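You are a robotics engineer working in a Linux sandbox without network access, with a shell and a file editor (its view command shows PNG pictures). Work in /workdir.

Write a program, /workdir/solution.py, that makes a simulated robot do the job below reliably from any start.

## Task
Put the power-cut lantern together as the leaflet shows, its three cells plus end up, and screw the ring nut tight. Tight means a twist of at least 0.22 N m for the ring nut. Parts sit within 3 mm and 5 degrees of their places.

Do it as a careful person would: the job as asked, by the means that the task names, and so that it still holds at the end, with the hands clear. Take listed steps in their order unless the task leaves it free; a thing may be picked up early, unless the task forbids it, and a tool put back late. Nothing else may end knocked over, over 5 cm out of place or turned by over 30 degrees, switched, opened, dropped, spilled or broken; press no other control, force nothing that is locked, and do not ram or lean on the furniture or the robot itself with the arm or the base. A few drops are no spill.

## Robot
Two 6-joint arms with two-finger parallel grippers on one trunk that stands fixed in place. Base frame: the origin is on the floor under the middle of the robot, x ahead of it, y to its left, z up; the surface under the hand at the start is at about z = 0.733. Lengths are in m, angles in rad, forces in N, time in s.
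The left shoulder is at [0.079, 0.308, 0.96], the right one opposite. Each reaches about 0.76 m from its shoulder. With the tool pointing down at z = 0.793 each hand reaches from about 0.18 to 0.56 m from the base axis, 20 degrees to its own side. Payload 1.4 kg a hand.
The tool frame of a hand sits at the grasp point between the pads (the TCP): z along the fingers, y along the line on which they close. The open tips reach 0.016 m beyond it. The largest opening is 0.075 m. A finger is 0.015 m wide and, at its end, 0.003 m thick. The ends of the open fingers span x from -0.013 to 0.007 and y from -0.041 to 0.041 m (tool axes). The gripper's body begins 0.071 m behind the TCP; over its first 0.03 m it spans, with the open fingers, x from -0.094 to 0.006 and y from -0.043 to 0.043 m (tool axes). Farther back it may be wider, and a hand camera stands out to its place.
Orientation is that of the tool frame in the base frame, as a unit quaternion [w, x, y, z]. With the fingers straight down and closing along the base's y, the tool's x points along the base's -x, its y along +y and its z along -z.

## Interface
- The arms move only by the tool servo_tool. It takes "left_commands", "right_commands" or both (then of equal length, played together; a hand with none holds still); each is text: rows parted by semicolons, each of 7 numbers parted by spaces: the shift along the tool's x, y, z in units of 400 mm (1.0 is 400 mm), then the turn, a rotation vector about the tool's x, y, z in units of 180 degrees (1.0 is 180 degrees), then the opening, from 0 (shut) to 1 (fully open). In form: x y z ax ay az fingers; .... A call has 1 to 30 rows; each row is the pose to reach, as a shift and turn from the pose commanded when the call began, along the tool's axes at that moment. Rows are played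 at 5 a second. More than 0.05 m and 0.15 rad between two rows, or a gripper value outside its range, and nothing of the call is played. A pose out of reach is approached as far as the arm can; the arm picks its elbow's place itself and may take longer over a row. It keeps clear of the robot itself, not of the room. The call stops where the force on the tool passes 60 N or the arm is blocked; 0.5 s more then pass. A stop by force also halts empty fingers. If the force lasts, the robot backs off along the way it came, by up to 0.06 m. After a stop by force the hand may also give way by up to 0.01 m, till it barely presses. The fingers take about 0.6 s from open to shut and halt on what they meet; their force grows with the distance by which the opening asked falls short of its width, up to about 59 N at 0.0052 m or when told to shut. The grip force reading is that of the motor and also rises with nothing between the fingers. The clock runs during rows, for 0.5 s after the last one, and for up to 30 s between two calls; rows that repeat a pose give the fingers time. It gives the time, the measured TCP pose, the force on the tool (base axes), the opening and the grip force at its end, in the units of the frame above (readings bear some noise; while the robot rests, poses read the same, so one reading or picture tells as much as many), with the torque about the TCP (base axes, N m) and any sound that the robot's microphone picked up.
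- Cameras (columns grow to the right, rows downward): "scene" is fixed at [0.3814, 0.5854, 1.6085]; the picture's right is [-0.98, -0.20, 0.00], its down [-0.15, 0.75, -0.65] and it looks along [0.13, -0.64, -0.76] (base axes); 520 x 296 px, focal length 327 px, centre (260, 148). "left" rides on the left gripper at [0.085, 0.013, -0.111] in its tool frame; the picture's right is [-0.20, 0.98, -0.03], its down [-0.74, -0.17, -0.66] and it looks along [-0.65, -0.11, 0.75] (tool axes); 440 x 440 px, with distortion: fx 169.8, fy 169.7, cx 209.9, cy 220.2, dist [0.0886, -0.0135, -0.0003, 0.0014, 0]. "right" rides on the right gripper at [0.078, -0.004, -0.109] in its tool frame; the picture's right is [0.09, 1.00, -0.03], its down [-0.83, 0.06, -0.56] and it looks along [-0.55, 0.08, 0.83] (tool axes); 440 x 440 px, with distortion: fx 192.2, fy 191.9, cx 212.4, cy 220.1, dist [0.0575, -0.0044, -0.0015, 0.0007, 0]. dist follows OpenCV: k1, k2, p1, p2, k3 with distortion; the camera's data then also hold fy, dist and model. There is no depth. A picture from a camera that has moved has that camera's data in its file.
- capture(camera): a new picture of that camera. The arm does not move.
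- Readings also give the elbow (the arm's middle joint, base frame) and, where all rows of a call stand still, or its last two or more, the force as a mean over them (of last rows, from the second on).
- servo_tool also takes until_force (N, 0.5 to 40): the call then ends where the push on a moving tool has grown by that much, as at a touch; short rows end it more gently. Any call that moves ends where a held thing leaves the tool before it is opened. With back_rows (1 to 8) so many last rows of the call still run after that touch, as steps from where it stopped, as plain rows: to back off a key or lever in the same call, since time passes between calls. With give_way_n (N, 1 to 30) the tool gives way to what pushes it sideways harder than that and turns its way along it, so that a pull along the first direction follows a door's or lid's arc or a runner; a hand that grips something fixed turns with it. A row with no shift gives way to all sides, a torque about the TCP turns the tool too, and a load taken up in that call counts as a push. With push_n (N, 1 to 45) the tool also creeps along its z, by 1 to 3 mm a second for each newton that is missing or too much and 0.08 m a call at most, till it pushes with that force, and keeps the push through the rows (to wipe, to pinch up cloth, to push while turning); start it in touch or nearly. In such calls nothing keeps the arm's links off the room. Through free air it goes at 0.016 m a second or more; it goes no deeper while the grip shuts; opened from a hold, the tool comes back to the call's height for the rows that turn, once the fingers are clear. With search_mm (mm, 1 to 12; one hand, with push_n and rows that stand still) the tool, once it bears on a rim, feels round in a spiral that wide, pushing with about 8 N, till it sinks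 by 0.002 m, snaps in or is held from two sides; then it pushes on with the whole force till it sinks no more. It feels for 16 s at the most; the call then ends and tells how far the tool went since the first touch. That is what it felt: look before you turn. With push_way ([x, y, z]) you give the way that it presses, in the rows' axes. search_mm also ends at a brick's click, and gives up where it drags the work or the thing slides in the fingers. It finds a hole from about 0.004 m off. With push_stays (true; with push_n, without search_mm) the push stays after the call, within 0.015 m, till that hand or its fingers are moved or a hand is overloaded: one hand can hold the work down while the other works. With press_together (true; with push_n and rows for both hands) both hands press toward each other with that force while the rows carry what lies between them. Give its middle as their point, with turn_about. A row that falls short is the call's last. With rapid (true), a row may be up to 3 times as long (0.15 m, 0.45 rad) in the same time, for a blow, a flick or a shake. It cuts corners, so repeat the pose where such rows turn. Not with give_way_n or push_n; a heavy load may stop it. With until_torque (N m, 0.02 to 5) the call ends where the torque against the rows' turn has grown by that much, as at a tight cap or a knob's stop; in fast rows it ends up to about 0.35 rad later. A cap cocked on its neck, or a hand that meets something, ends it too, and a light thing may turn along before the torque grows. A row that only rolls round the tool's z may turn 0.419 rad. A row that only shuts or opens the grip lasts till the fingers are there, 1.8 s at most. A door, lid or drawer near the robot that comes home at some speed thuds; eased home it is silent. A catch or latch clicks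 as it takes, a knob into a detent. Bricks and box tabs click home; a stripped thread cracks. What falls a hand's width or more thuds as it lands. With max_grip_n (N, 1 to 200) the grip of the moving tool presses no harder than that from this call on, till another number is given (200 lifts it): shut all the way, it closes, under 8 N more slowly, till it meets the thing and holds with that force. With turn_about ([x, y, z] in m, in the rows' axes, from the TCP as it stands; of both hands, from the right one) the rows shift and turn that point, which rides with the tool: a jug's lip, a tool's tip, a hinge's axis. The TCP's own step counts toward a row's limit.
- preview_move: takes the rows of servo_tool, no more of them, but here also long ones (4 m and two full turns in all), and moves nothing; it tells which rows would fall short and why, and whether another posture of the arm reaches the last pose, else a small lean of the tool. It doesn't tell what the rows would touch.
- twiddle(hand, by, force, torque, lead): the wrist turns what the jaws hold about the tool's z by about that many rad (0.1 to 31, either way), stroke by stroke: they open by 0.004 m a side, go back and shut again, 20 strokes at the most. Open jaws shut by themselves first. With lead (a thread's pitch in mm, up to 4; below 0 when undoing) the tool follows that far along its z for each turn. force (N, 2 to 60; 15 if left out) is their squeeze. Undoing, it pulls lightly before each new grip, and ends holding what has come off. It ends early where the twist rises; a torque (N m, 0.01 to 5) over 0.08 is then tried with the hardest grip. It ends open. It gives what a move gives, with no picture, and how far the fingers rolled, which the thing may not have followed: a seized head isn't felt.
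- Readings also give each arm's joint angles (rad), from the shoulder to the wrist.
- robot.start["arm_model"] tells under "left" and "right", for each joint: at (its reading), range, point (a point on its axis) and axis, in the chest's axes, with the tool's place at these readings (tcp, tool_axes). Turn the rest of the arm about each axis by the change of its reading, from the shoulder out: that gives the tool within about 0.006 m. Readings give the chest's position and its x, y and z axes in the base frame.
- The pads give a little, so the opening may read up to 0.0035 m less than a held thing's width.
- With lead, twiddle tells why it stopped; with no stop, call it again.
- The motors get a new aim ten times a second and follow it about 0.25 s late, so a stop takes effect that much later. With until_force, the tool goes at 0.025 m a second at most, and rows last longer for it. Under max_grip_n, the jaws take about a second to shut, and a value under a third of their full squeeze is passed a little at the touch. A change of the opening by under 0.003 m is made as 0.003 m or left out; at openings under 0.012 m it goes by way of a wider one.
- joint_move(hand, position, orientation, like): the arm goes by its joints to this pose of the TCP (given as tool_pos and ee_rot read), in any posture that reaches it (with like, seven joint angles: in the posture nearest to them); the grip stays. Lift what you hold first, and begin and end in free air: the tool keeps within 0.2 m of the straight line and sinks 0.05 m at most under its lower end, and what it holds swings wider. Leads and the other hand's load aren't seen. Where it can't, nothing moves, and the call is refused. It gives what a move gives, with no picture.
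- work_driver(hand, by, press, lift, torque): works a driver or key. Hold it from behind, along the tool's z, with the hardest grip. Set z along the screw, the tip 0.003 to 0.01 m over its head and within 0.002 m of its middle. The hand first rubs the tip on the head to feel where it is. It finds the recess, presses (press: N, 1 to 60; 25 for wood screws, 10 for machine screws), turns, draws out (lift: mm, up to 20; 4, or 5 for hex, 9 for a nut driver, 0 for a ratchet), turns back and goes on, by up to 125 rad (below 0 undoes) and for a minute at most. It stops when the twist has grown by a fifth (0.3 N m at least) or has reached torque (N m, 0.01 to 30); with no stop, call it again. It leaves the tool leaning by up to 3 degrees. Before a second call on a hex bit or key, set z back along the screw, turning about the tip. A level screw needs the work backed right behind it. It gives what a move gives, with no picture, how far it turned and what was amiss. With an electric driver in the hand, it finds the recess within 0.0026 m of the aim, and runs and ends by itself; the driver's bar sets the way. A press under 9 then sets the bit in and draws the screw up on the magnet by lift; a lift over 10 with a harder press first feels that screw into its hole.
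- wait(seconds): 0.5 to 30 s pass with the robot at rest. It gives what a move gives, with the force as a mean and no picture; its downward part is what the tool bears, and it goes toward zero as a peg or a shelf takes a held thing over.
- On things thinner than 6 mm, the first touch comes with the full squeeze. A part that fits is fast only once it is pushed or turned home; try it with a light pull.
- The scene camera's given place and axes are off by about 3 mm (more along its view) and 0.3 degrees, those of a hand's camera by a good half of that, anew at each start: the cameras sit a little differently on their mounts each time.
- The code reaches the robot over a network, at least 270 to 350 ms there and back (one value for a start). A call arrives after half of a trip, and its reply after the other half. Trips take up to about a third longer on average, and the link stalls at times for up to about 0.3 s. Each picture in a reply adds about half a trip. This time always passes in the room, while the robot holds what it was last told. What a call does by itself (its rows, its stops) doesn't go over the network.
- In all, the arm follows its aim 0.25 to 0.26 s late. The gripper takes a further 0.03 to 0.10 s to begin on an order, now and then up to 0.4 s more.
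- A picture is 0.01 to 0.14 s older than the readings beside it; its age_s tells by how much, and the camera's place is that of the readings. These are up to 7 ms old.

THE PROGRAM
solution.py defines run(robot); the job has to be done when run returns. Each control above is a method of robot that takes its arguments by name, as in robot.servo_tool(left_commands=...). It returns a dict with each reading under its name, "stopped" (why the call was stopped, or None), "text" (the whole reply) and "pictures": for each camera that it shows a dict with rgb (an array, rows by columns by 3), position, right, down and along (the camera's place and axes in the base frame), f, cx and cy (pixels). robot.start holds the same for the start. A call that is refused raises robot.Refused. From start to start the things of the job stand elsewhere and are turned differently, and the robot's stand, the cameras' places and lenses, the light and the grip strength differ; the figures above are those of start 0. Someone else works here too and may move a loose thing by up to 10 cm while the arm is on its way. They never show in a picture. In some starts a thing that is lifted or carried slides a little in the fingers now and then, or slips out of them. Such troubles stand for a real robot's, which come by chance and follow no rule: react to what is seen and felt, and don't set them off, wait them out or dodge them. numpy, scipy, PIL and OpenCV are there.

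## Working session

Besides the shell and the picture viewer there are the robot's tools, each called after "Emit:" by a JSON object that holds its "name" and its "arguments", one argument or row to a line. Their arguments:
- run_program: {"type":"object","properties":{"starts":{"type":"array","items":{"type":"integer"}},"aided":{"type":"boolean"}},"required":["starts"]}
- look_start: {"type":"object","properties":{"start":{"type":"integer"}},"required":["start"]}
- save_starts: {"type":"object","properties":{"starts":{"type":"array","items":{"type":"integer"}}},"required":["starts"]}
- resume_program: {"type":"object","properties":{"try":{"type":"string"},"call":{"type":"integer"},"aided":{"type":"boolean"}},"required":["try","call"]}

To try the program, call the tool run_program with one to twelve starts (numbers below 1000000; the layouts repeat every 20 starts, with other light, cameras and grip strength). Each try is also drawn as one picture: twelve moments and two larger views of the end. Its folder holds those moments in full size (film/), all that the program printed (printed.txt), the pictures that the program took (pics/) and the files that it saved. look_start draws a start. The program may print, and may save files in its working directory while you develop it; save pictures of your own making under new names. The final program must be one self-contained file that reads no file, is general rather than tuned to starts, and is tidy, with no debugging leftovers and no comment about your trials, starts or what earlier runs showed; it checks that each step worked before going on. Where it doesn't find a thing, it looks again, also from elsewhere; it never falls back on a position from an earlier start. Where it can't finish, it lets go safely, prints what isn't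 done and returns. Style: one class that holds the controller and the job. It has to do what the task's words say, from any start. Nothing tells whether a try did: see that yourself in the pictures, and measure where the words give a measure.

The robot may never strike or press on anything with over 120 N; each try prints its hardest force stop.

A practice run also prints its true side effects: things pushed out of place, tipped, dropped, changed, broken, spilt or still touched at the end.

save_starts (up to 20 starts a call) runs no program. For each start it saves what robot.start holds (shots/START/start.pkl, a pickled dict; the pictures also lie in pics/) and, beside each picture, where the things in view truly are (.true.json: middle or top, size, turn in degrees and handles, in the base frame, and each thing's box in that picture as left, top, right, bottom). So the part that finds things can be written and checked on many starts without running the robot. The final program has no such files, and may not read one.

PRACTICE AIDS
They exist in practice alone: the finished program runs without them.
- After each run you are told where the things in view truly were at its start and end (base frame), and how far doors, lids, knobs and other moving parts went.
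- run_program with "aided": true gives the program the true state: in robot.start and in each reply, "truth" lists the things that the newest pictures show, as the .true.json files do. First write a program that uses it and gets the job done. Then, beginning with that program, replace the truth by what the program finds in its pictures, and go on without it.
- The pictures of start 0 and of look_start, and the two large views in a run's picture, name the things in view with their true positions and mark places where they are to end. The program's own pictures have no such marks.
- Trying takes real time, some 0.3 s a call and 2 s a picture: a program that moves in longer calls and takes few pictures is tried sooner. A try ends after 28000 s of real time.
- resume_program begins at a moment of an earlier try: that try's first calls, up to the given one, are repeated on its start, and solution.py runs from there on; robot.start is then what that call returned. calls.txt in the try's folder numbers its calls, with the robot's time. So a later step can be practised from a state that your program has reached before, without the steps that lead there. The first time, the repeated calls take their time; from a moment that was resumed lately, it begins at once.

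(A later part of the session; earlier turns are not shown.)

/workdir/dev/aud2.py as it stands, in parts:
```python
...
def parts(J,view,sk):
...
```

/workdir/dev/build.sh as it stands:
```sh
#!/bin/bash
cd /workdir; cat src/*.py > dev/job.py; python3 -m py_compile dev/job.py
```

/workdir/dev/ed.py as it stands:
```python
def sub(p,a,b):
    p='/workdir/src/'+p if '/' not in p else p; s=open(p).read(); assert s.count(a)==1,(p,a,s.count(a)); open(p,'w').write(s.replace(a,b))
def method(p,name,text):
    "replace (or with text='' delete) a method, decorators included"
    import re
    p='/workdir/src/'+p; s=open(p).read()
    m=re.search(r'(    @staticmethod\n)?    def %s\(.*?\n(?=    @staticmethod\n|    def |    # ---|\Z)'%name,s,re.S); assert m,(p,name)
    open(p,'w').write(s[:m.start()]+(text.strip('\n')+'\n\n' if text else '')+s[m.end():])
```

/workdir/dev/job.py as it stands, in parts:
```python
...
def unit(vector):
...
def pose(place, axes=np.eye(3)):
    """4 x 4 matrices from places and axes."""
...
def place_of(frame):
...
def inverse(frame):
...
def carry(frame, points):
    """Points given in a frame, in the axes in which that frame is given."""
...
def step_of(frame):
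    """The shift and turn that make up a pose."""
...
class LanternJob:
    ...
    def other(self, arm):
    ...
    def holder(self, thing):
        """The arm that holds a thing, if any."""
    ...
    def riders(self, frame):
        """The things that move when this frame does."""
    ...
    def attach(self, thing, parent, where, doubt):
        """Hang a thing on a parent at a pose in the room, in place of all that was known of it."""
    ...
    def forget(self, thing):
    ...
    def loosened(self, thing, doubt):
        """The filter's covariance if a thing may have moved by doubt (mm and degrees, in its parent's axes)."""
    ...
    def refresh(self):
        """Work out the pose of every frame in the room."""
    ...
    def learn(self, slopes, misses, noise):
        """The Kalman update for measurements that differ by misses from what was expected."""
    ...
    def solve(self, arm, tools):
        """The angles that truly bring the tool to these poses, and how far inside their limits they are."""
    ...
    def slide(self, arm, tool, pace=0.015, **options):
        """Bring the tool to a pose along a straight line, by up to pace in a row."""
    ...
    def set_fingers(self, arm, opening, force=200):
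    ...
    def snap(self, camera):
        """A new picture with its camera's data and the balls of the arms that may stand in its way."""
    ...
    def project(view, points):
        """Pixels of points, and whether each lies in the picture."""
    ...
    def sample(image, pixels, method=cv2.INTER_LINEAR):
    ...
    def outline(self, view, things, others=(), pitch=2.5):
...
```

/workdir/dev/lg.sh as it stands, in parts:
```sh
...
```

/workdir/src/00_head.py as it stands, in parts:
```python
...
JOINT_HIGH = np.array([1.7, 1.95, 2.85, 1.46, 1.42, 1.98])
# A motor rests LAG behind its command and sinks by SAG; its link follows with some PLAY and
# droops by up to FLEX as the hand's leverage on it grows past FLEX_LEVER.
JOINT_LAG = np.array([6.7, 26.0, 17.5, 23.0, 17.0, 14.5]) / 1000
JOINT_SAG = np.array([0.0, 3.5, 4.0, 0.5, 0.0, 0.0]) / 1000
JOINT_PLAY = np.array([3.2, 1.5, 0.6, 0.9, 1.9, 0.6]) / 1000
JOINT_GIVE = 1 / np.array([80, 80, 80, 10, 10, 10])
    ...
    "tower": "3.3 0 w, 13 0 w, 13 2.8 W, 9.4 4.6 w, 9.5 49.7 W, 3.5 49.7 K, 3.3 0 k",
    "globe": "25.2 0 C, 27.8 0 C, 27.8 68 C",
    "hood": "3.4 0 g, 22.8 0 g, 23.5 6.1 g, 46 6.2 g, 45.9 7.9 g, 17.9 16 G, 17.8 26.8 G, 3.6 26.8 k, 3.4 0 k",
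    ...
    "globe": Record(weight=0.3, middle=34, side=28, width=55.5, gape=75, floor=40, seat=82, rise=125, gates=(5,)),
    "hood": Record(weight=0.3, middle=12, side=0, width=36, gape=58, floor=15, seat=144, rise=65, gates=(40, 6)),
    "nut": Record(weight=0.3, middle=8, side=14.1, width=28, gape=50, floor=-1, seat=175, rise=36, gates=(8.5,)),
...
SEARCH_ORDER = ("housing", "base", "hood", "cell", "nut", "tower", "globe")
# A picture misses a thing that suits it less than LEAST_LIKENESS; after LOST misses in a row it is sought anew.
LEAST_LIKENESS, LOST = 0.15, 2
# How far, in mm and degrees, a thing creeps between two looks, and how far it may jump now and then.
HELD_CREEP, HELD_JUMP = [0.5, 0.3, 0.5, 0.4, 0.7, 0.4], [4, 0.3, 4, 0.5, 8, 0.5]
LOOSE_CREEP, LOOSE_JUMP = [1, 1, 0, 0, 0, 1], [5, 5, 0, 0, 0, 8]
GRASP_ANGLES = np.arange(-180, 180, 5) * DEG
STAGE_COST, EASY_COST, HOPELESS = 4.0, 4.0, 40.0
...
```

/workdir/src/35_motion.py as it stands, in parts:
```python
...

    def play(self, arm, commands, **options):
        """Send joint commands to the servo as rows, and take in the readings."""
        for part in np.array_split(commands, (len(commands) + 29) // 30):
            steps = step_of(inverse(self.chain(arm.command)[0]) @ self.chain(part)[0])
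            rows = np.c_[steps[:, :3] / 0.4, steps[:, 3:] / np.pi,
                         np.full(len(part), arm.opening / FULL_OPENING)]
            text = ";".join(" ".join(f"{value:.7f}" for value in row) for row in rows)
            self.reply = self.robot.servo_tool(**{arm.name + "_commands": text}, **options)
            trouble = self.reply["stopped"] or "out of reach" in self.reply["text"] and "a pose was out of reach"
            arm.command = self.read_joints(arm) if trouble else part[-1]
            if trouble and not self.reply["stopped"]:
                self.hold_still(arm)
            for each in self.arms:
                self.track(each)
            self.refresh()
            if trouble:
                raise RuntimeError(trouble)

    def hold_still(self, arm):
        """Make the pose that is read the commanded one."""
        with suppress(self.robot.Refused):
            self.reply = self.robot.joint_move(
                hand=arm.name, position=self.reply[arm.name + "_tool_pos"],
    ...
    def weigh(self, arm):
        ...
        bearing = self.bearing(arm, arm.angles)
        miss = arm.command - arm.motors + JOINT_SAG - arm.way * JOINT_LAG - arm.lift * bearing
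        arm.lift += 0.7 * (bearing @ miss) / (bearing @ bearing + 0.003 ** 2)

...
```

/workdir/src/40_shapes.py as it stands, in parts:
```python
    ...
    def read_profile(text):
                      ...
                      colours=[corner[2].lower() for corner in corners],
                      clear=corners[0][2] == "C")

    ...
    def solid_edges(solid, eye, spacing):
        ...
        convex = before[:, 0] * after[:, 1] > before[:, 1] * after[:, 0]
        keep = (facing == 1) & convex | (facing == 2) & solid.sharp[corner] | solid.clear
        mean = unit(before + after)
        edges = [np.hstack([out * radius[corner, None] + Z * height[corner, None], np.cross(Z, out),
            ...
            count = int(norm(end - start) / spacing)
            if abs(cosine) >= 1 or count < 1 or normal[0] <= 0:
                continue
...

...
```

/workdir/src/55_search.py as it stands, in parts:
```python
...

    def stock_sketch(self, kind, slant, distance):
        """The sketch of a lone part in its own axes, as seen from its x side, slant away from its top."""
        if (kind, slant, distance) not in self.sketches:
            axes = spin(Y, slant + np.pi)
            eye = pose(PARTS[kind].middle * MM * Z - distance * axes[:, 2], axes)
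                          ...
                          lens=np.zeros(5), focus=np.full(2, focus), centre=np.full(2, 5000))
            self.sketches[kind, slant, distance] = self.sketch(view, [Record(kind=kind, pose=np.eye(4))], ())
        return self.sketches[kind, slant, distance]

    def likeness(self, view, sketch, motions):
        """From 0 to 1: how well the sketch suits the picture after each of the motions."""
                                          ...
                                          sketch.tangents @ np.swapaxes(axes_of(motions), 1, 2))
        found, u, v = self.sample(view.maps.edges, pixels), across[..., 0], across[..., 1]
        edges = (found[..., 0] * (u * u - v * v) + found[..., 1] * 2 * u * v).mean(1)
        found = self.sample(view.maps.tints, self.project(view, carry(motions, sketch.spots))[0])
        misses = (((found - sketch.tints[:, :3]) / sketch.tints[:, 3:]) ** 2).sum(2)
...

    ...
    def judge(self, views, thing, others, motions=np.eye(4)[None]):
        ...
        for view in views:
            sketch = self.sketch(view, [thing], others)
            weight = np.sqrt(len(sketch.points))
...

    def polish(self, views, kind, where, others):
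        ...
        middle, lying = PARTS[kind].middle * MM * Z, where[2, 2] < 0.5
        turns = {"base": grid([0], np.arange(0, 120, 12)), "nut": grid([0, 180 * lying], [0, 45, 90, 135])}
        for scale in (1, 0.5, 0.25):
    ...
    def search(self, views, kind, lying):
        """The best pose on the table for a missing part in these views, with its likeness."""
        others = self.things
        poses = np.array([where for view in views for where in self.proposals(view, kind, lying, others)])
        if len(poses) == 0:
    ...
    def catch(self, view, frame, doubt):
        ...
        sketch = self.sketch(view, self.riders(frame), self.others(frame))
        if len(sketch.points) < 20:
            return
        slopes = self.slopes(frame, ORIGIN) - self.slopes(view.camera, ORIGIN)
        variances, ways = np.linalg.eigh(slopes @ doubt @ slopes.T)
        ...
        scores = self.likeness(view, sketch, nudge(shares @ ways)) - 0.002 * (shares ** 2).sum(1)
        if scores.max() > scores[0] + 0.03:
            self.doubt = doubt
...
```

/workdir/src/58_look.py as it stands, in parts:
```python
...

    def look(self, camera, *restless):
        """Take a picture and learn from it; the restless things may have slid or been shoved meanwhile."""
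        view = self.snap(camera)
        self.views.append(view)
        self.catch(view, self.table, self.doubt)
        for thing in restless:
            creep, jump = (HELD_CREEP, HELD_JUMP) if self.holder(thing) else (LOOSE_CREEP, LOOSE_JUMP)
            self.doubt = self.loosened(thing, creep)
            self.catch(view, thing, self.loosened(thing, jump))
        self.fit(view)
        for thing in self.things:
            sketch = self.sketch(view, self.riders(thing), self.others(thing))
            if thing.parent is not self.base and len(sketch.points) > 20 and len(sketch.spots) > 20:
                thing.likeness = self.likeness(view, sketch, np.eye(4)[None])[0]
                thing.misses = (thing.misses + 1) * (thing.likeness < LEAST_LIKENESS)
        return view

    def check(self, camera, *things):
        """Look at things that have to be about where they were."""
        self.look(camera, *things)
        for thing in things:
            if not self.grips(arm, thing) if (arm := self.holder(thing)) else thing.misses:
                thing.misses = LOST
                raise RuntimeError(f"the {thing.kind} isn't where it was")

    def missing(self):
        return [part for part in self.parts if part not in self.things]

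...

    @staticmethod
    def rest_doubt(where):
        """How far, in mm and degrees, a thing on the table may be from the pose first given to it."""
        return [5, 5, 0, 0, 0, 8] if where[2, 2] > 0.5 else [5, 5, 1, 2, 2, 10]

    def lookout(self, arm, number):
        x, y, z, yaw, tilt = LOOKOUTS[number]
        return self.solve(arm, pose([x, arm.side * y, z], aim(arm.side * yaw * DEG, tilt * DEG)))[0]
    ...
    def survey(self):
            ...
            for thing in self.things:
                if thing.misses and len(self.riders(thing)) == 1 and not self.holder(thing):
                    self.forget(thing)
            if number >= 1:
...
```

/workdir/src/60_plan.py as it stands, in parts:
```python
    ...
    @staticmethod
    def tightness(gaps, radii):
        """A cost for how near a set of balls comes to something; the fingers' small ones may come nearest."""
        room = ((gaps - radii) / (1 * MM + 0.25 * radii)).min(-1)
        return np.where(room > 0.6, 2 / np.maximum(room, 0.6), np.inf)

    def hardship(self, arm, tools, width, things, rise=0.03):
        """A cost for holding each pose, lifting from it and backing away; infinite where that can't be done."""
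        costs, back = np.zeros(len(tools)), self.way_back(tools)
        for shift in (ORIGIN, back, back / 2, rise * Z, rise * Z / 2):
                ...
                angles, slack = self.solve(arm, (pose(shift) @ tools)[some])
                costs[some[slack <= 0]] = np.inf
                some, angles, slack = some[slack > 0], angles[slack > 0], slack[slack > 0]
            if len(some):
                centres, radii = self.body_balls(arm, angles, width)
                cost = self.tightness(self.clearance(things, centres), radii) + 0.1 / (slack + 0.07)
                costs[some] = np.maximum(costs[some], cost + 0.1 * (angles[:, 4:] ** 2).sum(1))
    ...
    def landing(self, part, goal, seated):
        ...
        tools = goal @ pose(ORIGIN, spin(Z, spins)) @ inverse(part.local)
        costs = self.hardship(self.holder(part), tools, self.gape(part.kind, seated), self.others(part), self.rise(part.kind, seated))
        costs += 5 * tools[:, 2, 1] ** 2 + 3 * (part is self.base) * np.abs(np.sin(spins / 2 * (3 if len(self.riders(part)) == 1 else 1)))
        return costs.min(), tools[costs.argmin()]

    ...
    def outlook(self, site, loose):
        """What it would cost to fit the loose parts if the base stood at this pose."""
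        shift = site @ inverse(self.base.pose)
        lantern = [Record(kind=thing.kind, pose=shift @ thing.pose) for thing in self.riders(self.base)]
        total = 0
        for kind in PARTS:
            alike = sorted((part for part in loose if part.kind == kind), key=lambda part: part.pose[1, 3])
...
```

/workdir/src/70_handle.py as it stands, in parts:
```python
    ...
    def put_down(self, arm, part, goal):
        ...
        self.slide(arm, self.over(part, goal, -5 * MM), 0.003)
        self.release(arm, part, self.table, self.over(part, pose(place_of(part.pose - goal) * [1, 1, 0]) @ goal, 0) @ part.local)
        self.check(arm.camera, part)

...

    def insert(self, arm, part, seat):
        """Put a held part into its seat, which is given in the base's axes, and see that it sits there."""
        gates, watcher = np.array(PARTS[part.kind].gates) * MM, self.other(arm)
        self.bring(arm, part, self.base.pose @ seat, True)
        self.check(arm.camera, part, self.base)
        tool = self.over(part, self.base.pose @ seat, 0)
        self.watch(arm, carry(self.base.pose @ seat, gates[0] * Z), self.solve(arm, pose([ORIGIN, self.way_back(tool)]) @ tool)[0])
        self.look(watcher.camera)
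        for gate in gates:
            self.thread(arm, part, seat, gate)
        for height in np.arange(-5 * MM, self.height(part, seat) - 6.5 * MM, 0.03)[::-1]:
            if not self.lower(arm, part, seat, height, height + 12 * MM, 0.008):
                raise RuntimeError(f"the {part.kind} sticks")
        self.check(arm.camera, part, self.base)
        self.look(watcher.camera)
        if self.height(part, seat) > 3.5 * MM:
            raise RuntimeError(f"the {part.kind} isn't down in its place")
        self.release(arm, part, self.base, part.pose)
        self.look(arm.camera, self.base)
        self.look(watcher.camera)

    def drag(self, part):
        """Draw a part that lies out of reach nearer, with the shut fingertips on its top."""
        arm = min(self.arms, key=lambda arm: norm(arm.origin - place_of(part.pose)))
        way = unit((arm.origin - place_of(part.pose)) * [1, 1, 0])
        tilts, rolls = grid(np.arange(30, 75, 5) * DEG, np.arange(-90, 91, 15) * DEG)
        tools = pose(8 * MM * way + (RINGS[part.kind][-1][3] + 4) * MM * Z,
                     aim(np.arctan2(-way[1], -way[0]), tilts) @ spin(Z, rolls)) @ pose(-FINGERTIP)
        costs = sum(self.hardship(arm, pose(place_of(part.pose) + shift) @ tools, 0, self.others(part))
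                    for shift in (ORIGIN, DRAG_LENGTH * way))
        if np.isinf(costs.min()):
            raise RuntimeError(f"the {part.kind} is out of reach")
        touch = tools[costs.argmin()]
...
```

View /tmp/a.png

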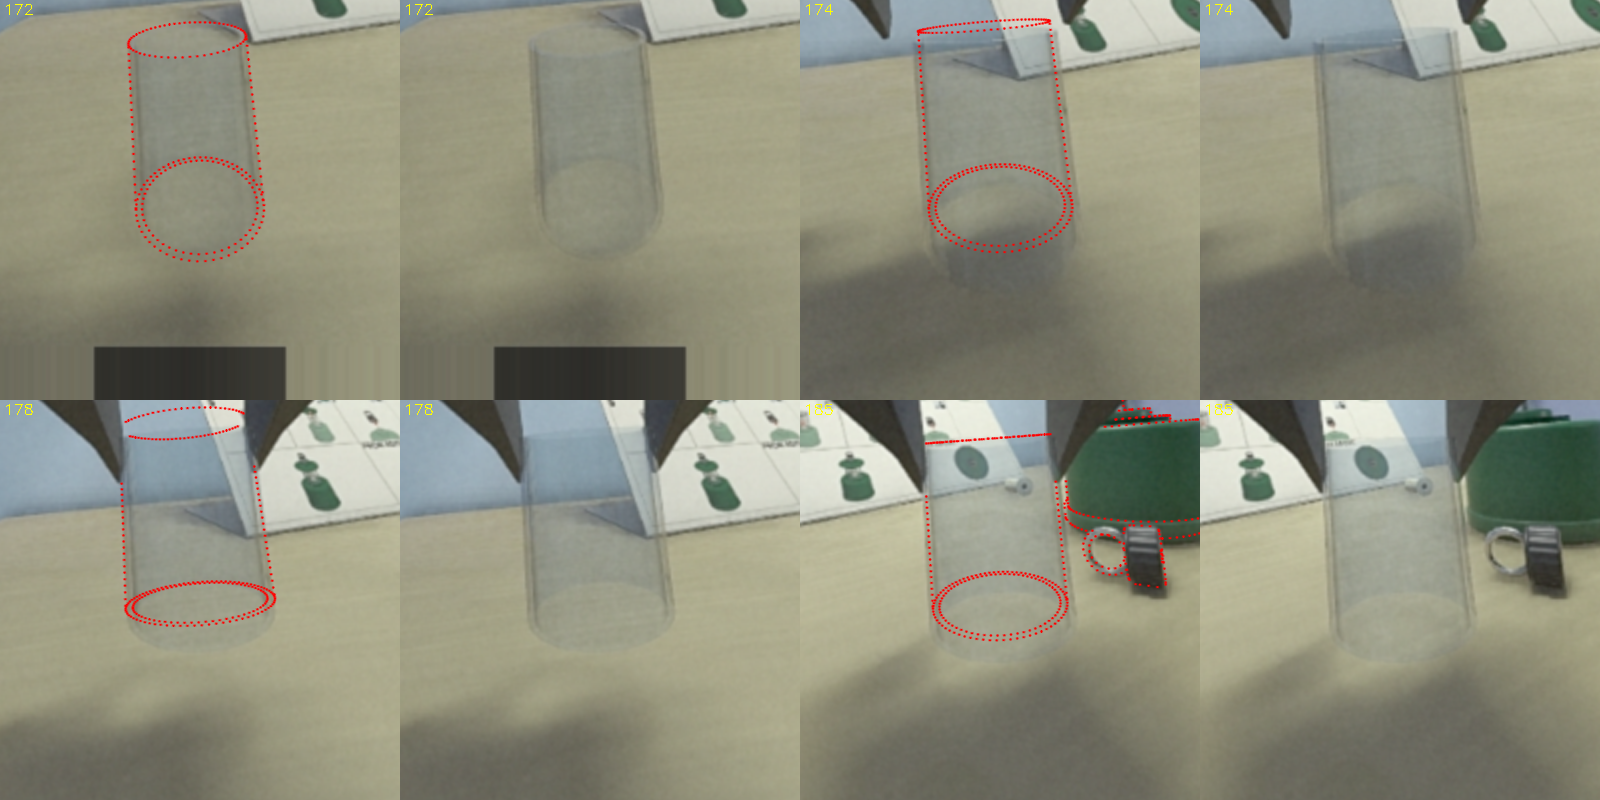

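```bash
cd /workdir/dev; cat /tmp/aud2.txt; grep -h "gl\*" ../runs/024_start{2,9}/log.txt | awk '{print $1}' | tr '\n' ' '; cat > /tmp/q.py <<'E'
import sys; sys.path.insert(0,'/workdir/dev')
from lk import *
rs=np.arange(21,31.1,.5); print('   ',*('%4.1f'%r for r in rs))
for run,n in [('024_start6',172),('024_start6',189),('024_start6',192),('024_start6',194),('024_start6',198),('024_start2',271),('024_start2',273),('024_start2',278)]:
    try: J,cam,a,T=load(run,n)
    except Exception: continue
    v=J.look(cam,*a); g=J.parts[6]; eye=carry(inverse(g.pose),place_of(v.pose))
    for side in(-1,1):
        ang=np.arctan2(eye[1],eye[0])+side*np.arccos(rs*MM/np.hypot(*eye[:2]))
        P=np.array([np.c_[rs*MM*np.cos(ang),rs*MM*np.sin(ang),0*rs+h] for h in np.linspace(.008,.04,20)])
        I=J.sample(v.image,J.project(v,carry(g.pose,P))[0]).mean((0,2)); print(n,*('%4.0f'%x for x in 100*I/I[-1]))
E
python3 /tmp/q.py
```

```text
#271 #273 #278 #280 #287 #296 #303 #193 #195 #199 #201 #208 #212     21.0 21.5 22.0 22.5 23.0 23.5 24.0 24.5 25.0 25.5 26.0 26.5 27.0 27.5 28.0 28.5 29.0 29.5 30.0 30.5 31.0
172   88   88   88   86   83   80   76   74   75   80   83   83   84   88   94   99  101  101  101  100  100
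172   85   85   84   83   80   77   74   72   75   79   82   81   82   87   94   99  100  100  100  100  100
189   83   84   84   82   80   76   73   71   73   78   82   82   82   86   92   99  100  100  100  100  100
189   85   85   86   85   83   79   76   74   75   79   82   83   83   87   93   99  101  101  100  100  100
192  111  111  111  111  111  111  112  113  115  117  121  123  123  118  111  106  103  101  100  100  100
192   88   87   87   85   84   83   82   82   84   85   88   90   92   94   96   99  100  100  100  100  100
194  112  112  113  113  113  113  112  113  114  116  120  124  125  120  112  106  103  101  101  100  100
194   91   91   91   90   89   89   88   88   89   91   94   96   99  100  100  100   99   99   99   99  100
198   89   89   88   86   84   82   80   79   81   85   88   89   90   93   97  101  102  101  101  100  100
198   86   86   85   84   81   78   75   75   77   80   83   83   84   89   94   99  101  100  100  100  100
271  101  100   99   97   95   93   91   89   87   87   87   89   94   99  102  103  103  102  101  101  100
271  113  112  111  111  110  109  108  106  103  101  102  106  112  113  109  104  101  100  100  100  100
273  116  116  115  113  112  110  107  104  101   99   97   95   97  105  111  114  113  110  107  103  100
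273  121  120  120  118  117  115  113  111  107  105  105  111  119  119  110  103  101  100  100  100  100
278  463  461  455  444  430  417  404  385  352  304  265  238  222  212  192  162  139  123  111  104  100
278   80   80   79   79   78   76   73   71   72   75   78   79   81   85   91   97   99   99   99  100  100
```

```bash
cd /workdir/dev; sleep 45; cat /tmp/aud2.txt; pgrep -f aud2 | wc -l
```

```text
('base', 0) 240 [0.11 0.3  0.48] [0.16 0.51 0.64] [0.13 0.43 0.61] [0.24 0.58 0.73] [0.44 0.73 0.84]
('base/held', 0) 6 [0.43 0.46 0.57] [0.71 0.72 0.74] [0.5  0.52 0.64] [0.81 0.81 0.83] [0.91 0.91 0.93]
('cell', 0) 79 [0.24 0.37 0.68] [0.28 0.56 0.71] [0.3  0.49 0.81] [0.35 0.68 0.81] [0.58 0.78 0.92]
('cell', 1) 64 [0.03 0.07 0.13] [0.   0.08 0.13] [0.23 0.38 0.81] [0.02 0.11 0.27] [0.1  0.32 0.5 ]
('cell/held', 0) 59 [0.19 0.26 0.45] [0.44 0.57 0.75] [0.19 0.29 0.51] [0.45 0.63 0.79] [0.63 0.78 0.89]
('cell/in', 0) 124 [0.2  0.31 0.49] [0.39 0.51 0.65] [0.3  0.4  0.65] [0.44 0.57 0.71] [0.62 0.72 0.83]
('globe', 0) 73 [0.04 0.24 0.41] [0.01 0.21 0.27] [0.26 0.63 0.99] [0.09 0.4  0.55] [0.36 0.55 0.68]
('globe', 1) 64 [0.12 0.19 0.27] [-0.    0.08  0.13] [0.88 1.   1.  ] [0.02 0.13 0.28] [0.13 0.3  0.54]
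('globe/held', 0) 16 [0.05 0.07 0.33] [-0.03  0.17  0.26] [0.16 0.4  0.7 ] [0.02 0.23 0.49] [0.28 0.45 0.65]
('globe/in', 0) 50 [0.08 0.21 0.27] [0.07 0.18 0.32] [0.28 0.42 0.64] [0.13 0.22 0.47] [0.35 0.48 0.63]
('hood', 0) 111 [0.23 0.5  0.68] [0.37 0.54 0.66] [0.44 0.7  0.83] [0.41 0.59 0.72] [0.59 0.73 0.84]
('hood', 1) 98 [0.01 0.05 0.27] [0.02 0.1  0.35] [0.06 0.25 0.57] [0.08 0.21 0.41] [0.14 0.32 0.55]
('hood/held', 0) 21 [0.35 0.38 0.47] [0.59 0.64 0.71] [0.41 0.43 0.56] [0.63 0.68 0.77] [0.74 0.82 0.88]
('hood/in', 0) 20 [0.22 0.32 0.71] [0.24 0.69 0.75] [0.26 0.37 0.79] [0.25 0.73 0.79] [0.45 0.84 0.89]
('housing', 0) 105 [0.09 0.4  0.57] [0.47 0.64 0.73] [0.09 0.46 0.63] [0.45 0.67 0.79] [0.66 0.8  0.89]
('housing', 1) 75 [0.05 0.15 0.49] [0.02 0.12 0.48] [0.3  0.62 0.88] [0.03 0.2  0.53] [0.18 0.34 0.61]
('housing/held', 0) 29 [0.28 0.39 0.52] [0.44 0.55 0.68] [0.34 0.52 0.65] [0.45 0.6  0.71] [0.63 0.76 0.83]
('housing/in', 0) 94 [0.03 0.29 0.5 ] [0.16 0.46 0.59] [0.05 0.48 0.64] [0.26 0.57 0.67] [0.48 0.7  0.8 ]
('nut', 0) 86 [0.28 0.44 0.61] [0.23 0.48 0.63] [0.54 0.66 0.82] [0.2  0.53 0.69] [0.42 0.69 0.8 ]
('nut', 1) 90 [0.03 0.07 0.15] [0.   0.04 0.1 ] [0.23 0.37 0.75] [0.02 0.1  0.27] [0.05 0.26 0.42]
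('nut/held', 0) 5 [0.45 0.52 0.66] [0.62 0.64 0.71] [0.5  0.57 0.74] [0.67 0.69 0.73] [0.8  0.82 0.86]
('nut/in', 0) 4 [0.55 0.59 0.68] [0.46 0.49 0.62] [0.77 0.79 0.87] [0.6  0.62 0.69] [0.72 0.74 0.8 ]
('tower', 0) 44 [0.08 0.3  0.48] [-0.05  0.36  0.49] [0.4  0.55 0.77] [-0.11  0.44  0.6 ] [0.16 0.56 0.73]
('tower', 1) 54 [0.13 0.21 0.33] [-0.    0.1   0.21] [0.89 0.98 1.  ] [-0.01  0.15  0.31] [0.11 0.31 0.5 ]
('tower/held', 0) 13 [0.19 0.26 0.38] [0.42 0.46 0.6 ] [0.23 0.31 0.55] [0.59 0.62 0.68] [0.73 0.75 0.82]
('tower/in', 0) 62 [0.09 0.13 0.28] [0.15 0.34 0.53] [0.15 0.23 0.41] [0.17 0.39 0.62] [0.35 0.61 0.77]
0
```

```bash
cd /workdir/dev; cp -r ../src ../old/src_ctx4; grep -n "self.swing" ../src/*.py; cat > /tmp/e.py <<'E'
import sys; sys.path.insert(0,'/workdir/dev')
from ed import *
sub('00_head.py','"globe": "25.2 0 C, 27.8 0 C, 27.8 68 C",','"globe": "23.4 2 c, 23.4 68 c, 25.3 68 c, 25.3 0 C, 27.8 0 C, 27.8 68 C",')
sub('40_shapes.py','clear=corners[0][2] == "C")','clear=corners[0][2] == "c")')
sub('40_shapes.py','''        keep = (facing == 1) & convex | (facing == 2) & solid.sharp[corner] | solid.clear
''','''        keep = solid.sharp[corner] if solid.clear else (facing == 1) & convex | (facing == 2) & solid.sharp[corner]
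''')
sub('40_shapes.py','or normal[0] <= 0:','or normal[0] <= 0 and not solid.clear:')
sub('00_head.py','''# A motor rests LAG behind its command and sinks by SAG; its link follows with some PLAY and
# droops by up to FLEX as the hand's leverage on it grows past FLEX_LEVER.
JOINT_LAG = np.array([6.7, 26.0, 17.5, 23.0, 17.0, 14.5]) / 1000
JOINT_SAG = np.array([0.0, 3.5, 4.0, 0.5, 0.0, 0.0]) / 1000
''','''# A motor rests LAG behind its command, and DRAG more for each metre of the hand's leverage, and sinks
# by SAG. Its link follows with some PLAY, and droops by up to FLEX as the leverage grows past FLEX_LEVER.
JOINT_LAG = np.array([7.5, 1.0, 10.8, 18.5, 17.5, 14.2]) / 1000
JOINT_DRAG = np.array([0, 66, 26, 52, 52, 0]) / 1000
JOINT_SAG = np.array([0.0, 3.2, 4.2, 1.2, 0.0, 0.0]) / 1000
''')
method('30_kin.py','bend','''
    def leverage(self, angles):
        """The lever arm of the hand's weight about each joint."""
        return -self.jacobian(angles, HAND_MIDDLE)[..., 2, :]

    def bend(self, arm, angles):
        """By how much the links truly stand off the angles that are read."""
        return arm.offsets + JOINT_FLEX * np.tanh(self.leverage(angles) / FLEX_LEVER)
''')
method('35_motion.py','play','''
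    def play(self, arm, commands, **options):
        """Send joint commands to the servo as rows, and take in the readings."""
        for part in np.array_split(commands, (len(commands) + 29) // 30):
            steps = step_of(inverse(self.chain(arm.command)[0]) @ self.chain(part)[0])
            rows = np.c_[steps[:, :3] / 0.4, steps[:, 3:] / np.pi,
                         np.full(len(part), arm.opening / FULL_OPENING)]
            text = ";".join(" ".join(f"{value:.7f}" for value in row) for row in rows)
            self.reply, arm.command = self.robot.servo_tool(**{arm.name + "_commands": text}, **options), part[-1]
            trouble = self.reply["stopped"]
            if not trouble and "out of reach" in self.reply["text"]:
                trouble = f"a pose is beyond the {arm.name} arm's reach"
                self.hold_still(arm)
            if trouble:
                arm.command, arm.way, arm.lift = self.read_joints(arm), np.zeros(6), 0.0
                break
        for each in self.arms:
            self.track(each)
        self.refresh()
        if trouble:
            raise RuntimeError(trouble)
''')
method('35_motion.py','follow','''
    def lag(self, angles):
        """How far friction keeps each motor behind its command."""
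        return JOINT_LAG + JOINT_DRAG * np.abs(self.leverage(angles))

    def follow(self, arm, path, lift=None, **options):
        """Lead the links along a path of angles, one row each, ahead by what friction, play and the load take."""
        at = turned = arm.angles
        lead = arm.command - at - arm.lift * self.bearing(arm, at) - arm.way * self.lag(at)
        arm.lift = arm.lift if lift is None else lift
        commands = [arm.command]
        for target, lag, borne in zip(path, self.lag(path), arm.lift * self.bearing(arm, path)):
            way = np.sign(target - at)
            moves = np.abs(target - at) > np.where(way == arm.way, 0, 0.002)
            turns = moves & (way != arm.way)
            turned, arm.way = np.where(turns, at, turned), np.where(turns, way, arm.way)
            lead = np.where(turns | (np.abs(target - arm.angles) > 0.1), arm.way * JOINT_PLAY - JOINT_SAG, lead)
            ahead = lead + arm.way * lag + borne
            if len(commands) == 1 and turns.any():
                commands += list(arm.command + np.outer([0.45, 0.95], at + ahead - arm.command))
            at = np.where(moves, target, at)
            commands.append(np.clip(at + ahead, JOINT_LOW - 0.07, JOINT_HIGH + 0.07))
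        rows = [np.linspace(begin, end, int(self.length(begin, end) / 1.3) + 2)[1:]
                for begin, end in zip(commands, commands[1:] + commands[-1:])]
        arm.angles = turned
        self.play(arm, np.vstack(rows), **options)
''')
sub('35_motion.py','arm.way * JOINT_LAG - arm.lift','arm.way * self.lag(arm.angles) - arm.lift')
method('35_motion.py','swing','')
E
python3 /tmp/e.py; ./build.sh
```

```text
(no output)
```

```bash
cd /workdir/dev; cat > /tmp/e.py <<'E'
import sys; sys.path.insert(0,'/workdir/dev')
from ed import *
sub('00_head.py','''# A picture misses a thing that suits it less than LEAST_LIKENESS; after LOST misses in a row it is sought anew.
LEAST_LIKENESS, LOST = 0.15, 2
''','''# A picture misses a thing whose outline it traces less than LEAST_TRACE; after LOST misses it is sought anew.
LEAST_TRACE, LOST = 0.28, 2
''')
# the lantern is searched for with what rides on it
sub('55_search.py','''        if (kind, slant, distance) not in self.sketches:
''','''        things = self.laden(Record(kind=kind, pose=np.eye(4)))
        if (key := (kind, len(things), slant, distance)) not in self.sketches:
''')
sub('55_search.py','''            self.sketches[kind, slant, distance] = self.sketch(view, [Record(kind=kind, pose=np.eye(4))], ())
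        return self.sketches[kind, slant, distance]
''','''            self.sketches[key] = self.sketch(view, things, ())
        return self.sketches[key]
''')
sub('55_search.py','''    def stock_sketch(''','''    def laden(self, trial):
        """A part at a trial pose, and if it is the base, what is fitted to it."""
        return [trial] + [Record(kind=thing.kind, pose=trial.pose @ thing.local) for thing in self.things
                          if trial.kind == "base" and thing.parent is self.base]

    def stock_sketch(''')
sub('55_search.py','sketch = self.sketch(view, [thing], others)','sketch = self.sketch(view, self.laden(thing), others)')
sub('55_search.py','np.arange(0, 120, 12))','np.arange(0, 360, 12))')
sub('55_search.py','''        others = self.things
''','''        others = self.others(self.base) if kind == "base" else self.things
''')
sub('60_plan.py','''        shift = site @ inverse(self.base.pose)
        lantern = [Record(kind=thing.kind, pose=shift @ thing.pose) for thing in self.riders(self.base)]
        total = 0
''','''        lantern, total = self.laden(Record(kind="base", pose=site)), 0
''')
sub('55_search.py','''        if len(sketch.points) < 20:
            return
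''','''        if len(sketch.points) < 20 or len(sketch.spots) < 12:
            return
''')
sub('55_search.py','if scores.max() > scores[0] + 0.03:','if scores.max() > 1.15 * scores[0] + 0.02:')
method('58_look.py','look','''
    def look(self, camera, *restless):
        """Take a picture and learn from it; the restless things may have slid or been shoved meanwhile."""
        view = self.snap(camera)
        self.views = self.views[-11:] + [view]
        self.catch(view, self.table, self.doubt)
        for thing in restless:
            creep, jump = (HELD_CREEP, HELD_JUMP) if self.holder(thing) else (LOOSE_CREEP, LOOSE_JUMP)
            self.doubt = self.loosened(thing, creep)
            self.catch(view, thing, self.loosened(thing, jump))
        self.fit(view)
        for thing in self.things:
            if thing.parent is self.table and (trace := self.trace([view], thing)) is not None:
                thing.misses = (thing.misses + 1) * (trace < LEAST_TRACE)
        return view

    def trace(self, views, thing):
        """From 0 to 1: how well the edges in the views, strong or faint, follow a thing's outline, if it shows."""
        marks = []
        for view in views:
            points, tangents, _ = self.outline(view, self.riders(thing), self.others(thing), 3)
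            if len(points):
                pixels, across = self.edge_pixels(view, points[None], tangents[None])
                found = self.sample(view.maps.edges, pixels)
                marks += list(self.alignment(found, across)[0] / (norm(found[0], axis=1) + 0.05))
        return np.mean(marks) if len(marks) > 25 else None
''')
sub('55_search.py','''        found, u, v = self.sample(view.maps.edges, pixels), across[..., 0], across[..., 1]
        edges = (found[..., 0] * (u * u - v * v) + found[..., 1] * 2 * u * v).mean(1)
''','''        edges = self.alignment(self.sample(view.maps.edges, pixels), across).mean(1)
''')
sub('55_search.py','''    def likeness(''','''    @staticmethod
    def alignment(edges, across):
        """The strengths of edges, counted the less the more they are turned from their expected directions."""
        u, v = across[..., 0], across[..., 1]
        return edges[..., 0] * (u * u - v * v) + edges[..., 1] * 2 * u * v

    def likeness(''')
sub('58_look.py','''                if thing.misses and len(self.riders(thing)) == 1 and not self.holder(thing):
''','''                if thing.misses and thing.parent is self.table:
''')
# leeway
sub('60_plan.py','''    def tightness(gaps, radii):''','''    def tightness(gaps, radii, leeway=0):''')
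sub('60_plan.py','''.min(-1)
        return np.where(room > 0.6''','''.min(-1) + 0.6 * leeway
        return np.where(room > 0.6''')
sub('60_plan.py','''    def hardship(self, arm, tools, width, things, rise=0.03):
        """A cost for holding each pose, lifting from it and backing away; infinite where that can't be done."""
''','''    def hardship(self, arm, tools, width, things, rise=0.03, leeway=0):
        """A cost for holding each pose, lifting from it and backing away; infinite where that can't be done.

        Plans keep margins to the joints' limits and to the things; a leeway of 1 uses them up.
        """
''')
sub('60_plan.py','''                costs[some[slack <= 0]] = np.inf
''','''                slack = slack + 0.07 * leeway
                costs[some[slack <= 0]] = np.inf
''')
sub('60_plan.py','cost = self.tightness(self.clearance(things, centres), radii) + 0.1','cost = self.tightness(self.clearance(things, centres), radii, leeway) + 0.1')
sub('60_plan.py','''self.others(part), self.rise(part.kind, seated))
''','''self.others(part),
                              self.rise(part.kind, seated), leeway=1)
''')
# insertion
method('70_handle.py','jiggle','''
    def tie(self, part, seat):
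        """Learn that a held part is in line with its seat, and so may have drawn the base along."""
        self.doubt = self.loosened(self.base, LOOSE_CREEP)
        middle = self.middle(part)
        slopes = self.slopes(part, middle) - self.slopes(self.base, middle)
        self.learn(slopes[:2], (place_of(self.base.pose @ seat) - middle)[:2], 1 * MM)

    def feel(self, arm, tool, depth, sway):
        """Go down from a pose, in a zigzag.

        A part that lands on a rim slides off the way that the arm yields, so begin on the other side.
        """
        way = unit(self.jacobian(arm.angles, PAD)[:3] @ self.bearing(arm, arm.angles) * [1, 1, 0])
        depths = np.arange(-3 * MM, depth, 0.7 * MM)
        sways = sway * np.interp(depths / depth, [-0.3, -0.1, 0.7, 0.95], [0, 1, 1, 0])
        shifts = sways[:, None] * (np.outer(np.sin(depths / (0.7 * MM)), np.cross(Z, way)) - 1.3 * way)
        self.follow(arm, self.solve(arm, pose(shifts - np.outer(depths, Z)) @ tool)[0])
''')
method('70_handle.py','lower','''
    def lower(self, arm, part, seat, height):
        """Bring a part to a height over its seat, by stages in which it is seen not to stick."""
        start = self.height(part, seat)
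        for stage in np.linspace(start, height, int(max(start - height, 0) / 0.036) + 2)[1:]:
            self.slide(arm, self.over(part, self.base.pose @ seat, stage), 0.01)
            if self.height(part, seat) > stage + 14 * MM:
                raise RuntimeError(f"the {part.kind} sticks")
''')
method('70_handle.py','thread','''
    def thread(self, arm, part, seat, gate, restless):
        """Bring a part down through a narrow gate, watched from two sides."""
        for sway in np.array([0, 1.5, 2, 0, 2.5, 3]) * MM:
            self.lower(arm, part, seat, gate + 8 * MM)
            self.check(arm.camera, *restless)
            self.look(self.other(arm).camera)
            self.settle(arm, self.over(part, self.base.pose @ seat, gate + 4.5 * MM), 1.2 * MM + sway / 2)
            self.feel(arm, self.over(part, self.base.pose @ seat, gate), min(15 * MM, gate + 7 * MM), sway)
            if self.height(part, seat) < max(gate - 9 * MM, gate / 2):
                return self.tie(part, seat)
        raise RuntimeError(f"the {part.kind} doesn't go in")
''')
method('70_handle.py','insert','''
    def insert(self, arm, part, seat):
        """Put a held part into its seat, which is given in the base's axes."""
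        gates, watcher = np.array(PARTS[part.kind].gates) * MM, self.other(arm)
        self.bring(arm, part, self.base.pose @ seat, True)
        self.check(arm.camera, part, self.base)
        tool = self.over(part, self.base.pose @ seat, 0)
        postures = self.solve(arm, pose([ORIGIN, self.way_back(tool)]) @ tool)[0]
        self.watch(arm, carry(self.base.pose @ seat, gates[0] * Z), postures)
        self.check(watcher.camera, self.base)
        for gate, restless in zip(gates, [(part, self.base), (part,)]):
            self.thread(arm, part, seat, gate, restless)
        if self.height(part, seat) > 1 * MM:
            self.lower(arm, part, seat, -6 * MM)
        for sway in np.array([2, 3, 0]) * MM:
            self.check(arm.camera, part)
            self.look(watcher.camera)
            if self.height(part, seat) < 2.8 * MM:
                return self.leave(arm, part, seat)
            self.feel(arm, self.over(part, self.base.pose @ seat, 0), 10 * MM, sway)
        raise RuntimeError(f"the {part.kind} isn't down in its place")

    def leave(self, arm, part, seat):
        """Let go of a part in its seat, and see from two sides that it sits there."""
        self.tie(part, seat)
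        self.attach(part, self.base, self.over(part, self.base.pose @ seat, 0) @ part.local, SEAT_DOUBT)
        self.release(arm, self.gape(part.kind, True))
        trace = self.trace([self.look(each.camera, self.base) for each in (arm, self.other(arm))], part)
        if trace is not None and trace < LEAST_TRACE:
            self.forget(part)
            raise RuntimeError(f"the {part.kind} isn't seen in its place")
''')
method('70_handle.py','release','''
    def release(self, arm, opening):
        """Open the fingers and back away."""
        self.set_fingers(arm, opening)
        self.slide(arm, pose(self.way_back(arm.hand.pose)) @ arm.hand.pose, lift=0)
''')
sub('70_handle.py','''        self.release(arm, part, self.table, self.over(part, pose(place_of(part.pose - goal) * [1, 1, 0]) @ goal, 0) @ part.local)
''','''        where = self.over(part, pose(place_of(part.pose - goal) * [1, 1, 0]) @ goal, 0) @ part.local
        self.attach(part, self.table, where, self.rest_doubt(where))
        self.release(arm, self.gape(part.kind))
''')
sub('00_head.py','gates=(40, 6)','gates=(40,)')
sub('00_head.py','''GRASP_ANGLES =''','''SEAT_DOUBT = [0.7, 0.7, 0.3, 0.5, 0.5, 5]
GRASP_ANGLES =''')
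E
python3 /tmp/e.py; ./build.sh; ./lg.sh 024_start2 278 341 150 | grep -v settle | cut -c1-130
```

```text
#278 look right fix -0.1 -2.0 -1.8 [ ba46 gl*53 ] CATCH table CATCH globe -0 -2 -1/-1 0 0
#278 INSERT globe right
#279 r travel bring m -2.8 -1.4 -2.0 L 0.64 w 55.2 Fz 1 rel -2.3 -0.8 124.2 t 0.1 -0.1
#280 look right fix 0.7 2.8 2.4 rel -1.7 1.5 126.6 t -0.0 0.0 true -3 1 127 [ ba*34 gl*28 ] CATCH table
#281 l travel watch m 1.1 0.0 0.2 L 0.00 w 29.3 Fz 1 rel -1.6 1.6 126.6 t -0.0 0.0
#282 look left fix 2.1 2.6 0.8 rel -2.0 1.4 127.1 t -0.1 -0.0 true -3 1 127 [ ba55 gl7 ] CATCH table
#283 r slide lower m -2.1 -1.8 -6.7 L -0.40 w 55.2 Fz 2 rel -2.6 -2.6 93.1 t 0.6 0.6
#284 r slide lower m -2.2 -2.5 -8.6 L -0.40 w 55.2 Fz -0 rel -3.0 -3.2 61.2 t 0.8 0.7
#285 r slide lower m 3.1 1.3 5.7 L -0.40 w 55.2 Fz 1 rel 3.6 1.7 45.6 t -0.5 -0.5
#286 r slide thread m -0.6 -0.3 -0.3 L -0.40 w 55.2 Fz 2 rel -0.7 -0.5 9.6 t 0.1 0.1
#287 look right fix -1.0 -0.7 3.4 rel -6.3 -5.4 13.2 t 0.1 0.2 true -1 -0 10 [ ba*17 gl*40 ] CATCH base 10 4 2/0 -0 13
#288 look left fix 0.3 0.3 -0.0 rel -6.1 -5.7 13.2 t 0.1 0.3 true -1 -0 10 [ ba36 gl7 ]
#293 r slide lower m -0.3 0.1 11.7 L -0.40 w 55.2 Fz 13 rel -0.2 0.3 5.6 t -0.1 -0.1
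#294 r jiggle lower m 0.5 -0.2 12.1 L -0.40 w 55.2 Fz 5 rel 1.1 0.2 6.1 t -0.5 -0.4
#295 r slide thread m 0.8 -0.1 -2.9 L -0.40 w 55.2 Fz 2 rel 1.1 0.1 7.1 t -0.3 -0.1
#296 look right fix 3.5 2.0 -2.3 rel 2.9 1.8 5.2 t 3.0 2.8 true 5 4 4 [ ba*24 gl*38 ] CATCH globe -1 -3 1/-4 1 -0
#297 look left fix -0.5 -0.0 0.0 rel 2.9 1.9 5.2 t 3.0 2.8 true 5 4 4 [ ba39 gl38 ]
#302 r slide lower m 0.9 -0.8 5.2 L -0.40 w 55.0 Fz 7 rel 1.1 -1.0 -0.8 t -0.3 0.2
#303 look right fix 0.1 0.1 0.1 rel 0.9 0.2 -0.8 t -0.5 -0.4 true 1 -0 0 [ ba*35 gl*33 ] CATCH base 2 -1 0/0 -0 5
#304 look left fix -0.0 -0.2 0.0 rel 0.7 0.1 -0.8 t -0.5 -0.4 true 1 -0 0 [ ba32 gl23 ]
#306 r slide release m -0.1 -0.4 -2.7 L 0.00 w 65.0 Fz -3 rel 0.7 0.1 -0.8 t -0.5 -0.4
#307 look right fix -2.3 -2.0 -4.0 rel -0.6 -0.8 -0.1 t 1.2 0.9 true 1 -0 0 [ ba*25 ] CATCH table
#308 look left fix -0.0 -0.2 -0.0 rel -0.3 -0.6 -0.2 t 1.1 0.9 true 1 -0 0 [ ba39 ]
#308 SEATED globe rel -0.3 -0.6 -0.2 t 1.1 0.9
#308 STEP
#308 PICK hood right angle 35 [ 0.5139 -0.1958 0.7417]
#309 l travel park m -2.2 -1.3 2.1 L 0.00 w 29.3 Fz 1
#310 r travel pick m 0.9 -0.0 0.1 L 0.00 w 58.0 Fz 2
#311 look right fix 1.8 -0.2 3.3 [ ba35 ] CATCH table CATCH hood 3 -3 0/-0 -0 6
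#312 r slide pick m -1.5 -0.2 0.0 L 0.00 w 58.0 Fz 1
#313 look right fix 3.2 0.8 0.6 [ hd*61 ba38 ] CATCH table CATCH hood 6 -3 1/-0 0 10
#317 r slide hoist m -5.6 -1.0 -6.2 L 0.30 w 35.3 Fz -3
#318 look right fix -2.0 -0.7 -4.2 [ ba36 hd*50 ] CATCH table CATCH hood 3 -0 1/-1 2 1
#318 INSERT hood right
#319 r travel bring m -0.3 0.0 -5.1 L 1.05 w 35.3 Fz 1 rel -0.9 -0.3 61.4 t 0.6 0.1
#320 look right fix 0.1 -0.2 -2.4 rel -0.6 -1.0 59.0 t 0.7 -0.1 true 0 -1 58 [ ba*27 hd*46 ] CATCH base 2 4 1/0 -0 -4
#321 l travel watch m -0.5 -1.4 -1.8 L 0.00 w 29.3 Fz 1 rel -0.6 -1.0 59.0 t 0.8 -0.1
#322 look left fix 1.2 -0.1 0.5 rel -0.8 -1.2 59.4 t 0.8 -0.0 true 0 -1 58 [ ba43 ]
#323 r slide thread m 0.1 0.2 -0.3 L 1.43 w 35.3 Fz 1 rel 0.1 0.1 45.9 t 0.1 0.0
#324 look right fix -0.0 0.4 -0.3 rel 0.2 1.2 45.5 t 0.0 0.0 true 0 1 46 [ ba*21 hd*41 ]
#325 look left fix -0.4 0.2 -0.4 rel -0.1 0.9 46.0 t 0.2 0.1 true 0 1 46 [ ba38 ]
#327 r slide lower m -1.1 -0.3 0.2 L 1.43 w 35.3 Fz 1 rel -1.1 -0.3 27.4 t -0.1 -0.0
#328 r slide thread m -0.2 0.5 2.3 L 1.43 w 35.3 Fz 1 rel -0.1 0.5 14.4 t -0.3 -0.0
#329 look right fix 0.3 0.0 2.7 rel 0.6 0.7 17.0 t -0.4 -0.1 true 0 1 18 [ ba*24 hd*44 ]
#330 look left fix -0.1 0.1 0.1 rel 0.3 0.4 17.2 t -0.3 0.0 true 0 1 18 [ ba45 ]
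#335 r slide lower m -0.4 1.4 3.2 L 1.43 w 35.3 Fz 11 rel -0.4 1.6 -2.8 t -0.2 -0.3
#336 look right fix 2.9 -0.1 2.1 rel 1.8 0.9 -0.8 t -0.0 -0.4 true 1 1 0 [ ba*23 hd*44 ] CATCH table CATCH base 0 -0 -0/0 0 6
#337 look left fix -0.5 0.1 0.3 rel 1.6 0.7 -0.8 t 0.0 -0.3 true 0 1 0 [ ba38 hd56 ]
#339 r slide release m -0.7 -0.7 -3.6 L 0.00 w 46.3 Fz -2 rel 1.6 0.7 -0.8 t 0.0 -0.3
#340 look right fix -3.7 -2.3 -4.4 rel 1.3 -0.1 -0.2 t -0.3 -0.6 true 0 -0 0 [ ba*29 ] CATCH table CATCH base 4 3 0/0 -0 -4
#341 look left fix 0.1 0.0 0.2 rel 1.3 -0.2 -0.4 t -0.4 -0.3 true 0 -0 0 [ ba37 ]
#341 SEATED hood rel 1.3 -0.2 -0.4 t -0.4 -0.3
#341 STEP
#341 PICK nut left angle 80 [ 0.3375 -0.0677 0.743 ]
```

```bash
cd /workdir/dev; ./lg.sh 024_start2 288 335 150 | grep settle | cut -c1-130; cat > /tmp/q.py <<'E'
import sys; sys.path.insert(0,'/workdir/dev')
from lk import *
np.set_printoptions(precision=3)
for n in (278,280,287,296,303,307,320,324,329,336):
    J,cam,a,T=load('024_start2',n); arm=J.arms[1]
    print(n,arm.motors,'resid',np.round(1000*(arm.command-arm.motors+JOINT_SAG-arm.way*J.lag(arm.angles)-.3*J.bearing(arm,arm.angles))),arm.way)
print(arm.offsets, J.bearing(arm,arm.angles))
E
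python3 /tmp/q.py
```

```text
#289 r slide settle m -1.0 -1.3 0.0 L -0.40 w 55.2 Fz 0 rel -1.1 -1.5 7.8 t 0.3 0.4
#290 r slide settle m -1.1 -0.8 -0.2 L -0.40 w 55.2 Fz 4 rel -1.4 -1.1 7.8 t 0.4 0.3
#291 r slide settle m -1.0 -0.7 -0.2 L -0.40 w 55.2 Fz 5 rel -1.3 -1.0 7.8 t 0.3 0.2
#292 r slide settle m -0.9 -0.6 -1.1 L -0.40 w 55.2 Fz 9 rel -1.1 -0.8 6.9 t 0.3 0.2
#298 r slide settle m -0.9 -1.2 -4.4 L -0.40 w 55.0 Fz -1 rel -1.5 -1.7 3.3 t 0.5 0.4
#299 r slide settle m -1.2 -0.8 -2.7 L -0.40 w 55.0 Fz -1 rel -1.5 -1.0 5.3 t 0.3 0.2
#300 r slide settle m -1.0 -0.4 -1.8 L -0.40 w 55.0 Fz -2 rel -1.2 -0.3 6.2 t 0.3 -0.1
#301 r slide settle m -1.6 -1.7 -1.7 L -0.40 w 55.0 Fz -3 rel -2.0 -2.0 6.3 t 0.4 0.4
#314 r slide settle m 2.6 0.4 1.8 L 0.00 w 58.0 Fz 1
#315 r slide settle m -0.3 -0.4 -0.9 L 0.00 w 58.0 Fz 1
#326 r slide settle m -0.2 0.8 -0.2 L 1.43 w 35.3 Fz 0 rel -0.1 0.8 43.8 t -0.1 -0.1
#331 r slide settle m -0.3 1.0 6.5 L 1.43 w 35.3 Fz 4 rel -0.2 1.0 16.5 t -0.2 -0.1
#332 r slide settle m -0.1 1.3 6.0 L 1.43 w 35.3 Fz 8 rel 0.0 1.4 16.0 t -0.3 -0.2
#333 r slide settle m 0.5 1.8 6.0 L 1.43 w 35.3 Fz 11 rel 0.8 2.0 16.0 t -0.6 -0.4
#334 r slide settle m 0.3 1.6 5.7 L 1.43 w 35.3 Fz 10 rel 0.6 1.9 15.7 t -0.7 -0.5
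278 [ 0.876  0.697  1.56   0.305  0.278 -0.352] resid [ 1. -8.  8. -2. -7.  9.] [ 1. -1. -1.  1.  1. -1.]
280 [0.643 0.781 0.731 0.983 0.009 0.031] resid [ -2.  22. -63.  27.   2.  -7.] [ 1.  1.  1. -1. -1.  1.]
287 [0.642 0.759 1.236 0.506 0.008 0.032] resid [-2. -2.  2.  3.  3. -4.] [ 1.  1.  1. -1. -1.  1.]
296 [0.637 0.792 1.206 0.492 0.01  0.031] resid [-0. 19. -3. 13.  2.  1.] [-1.  1. -1.  1.  1. -1.]
303 [0.635 0.711 1.402 0.303 0.012 0.031] resid [-1.  7. 11. -6.  5.  3.] [-1.  1.  1. -1. -1. -1.]
307 [0.632 0.595 1.367 0.463 0.012 0.027] resid [ 1. -2.  8. -1.  5.  6.] [-1. -1. -1.  1. -1. -1.]
320 [0.63  0.778 0.848 0.895 0.042 0.005] resid [ 1. -9. -6. -9. -0. -5.] [ 1. -1.  1. -1. -1.  1.]
324 [0.637 0.759 0.94  0.812 0.03  0.005] resid [ -1. -12.  -1. -13.   1.  -5.] [ 1. -1.  1. -1. -1.  1.]
329 [0.638 0.74  1.098 0.663 0.026 0.007] resid [ -2.  -9. -16.  -2.   5.  -7.] [ 1.  1.  1. -1. -1.  1.]
336 [0.639 0.745 1.168 0.583 0.032 0.009] resid [ -3.  26.  17. -22.   3.  -8.] [ 1.  1.  1. -1.  1.  1.]
[ 0.001  0.006  0.009  0.009 -0.011 -0.019] [ 0.    -0.007 -0.004 -0.011  0.     0.   ]
```

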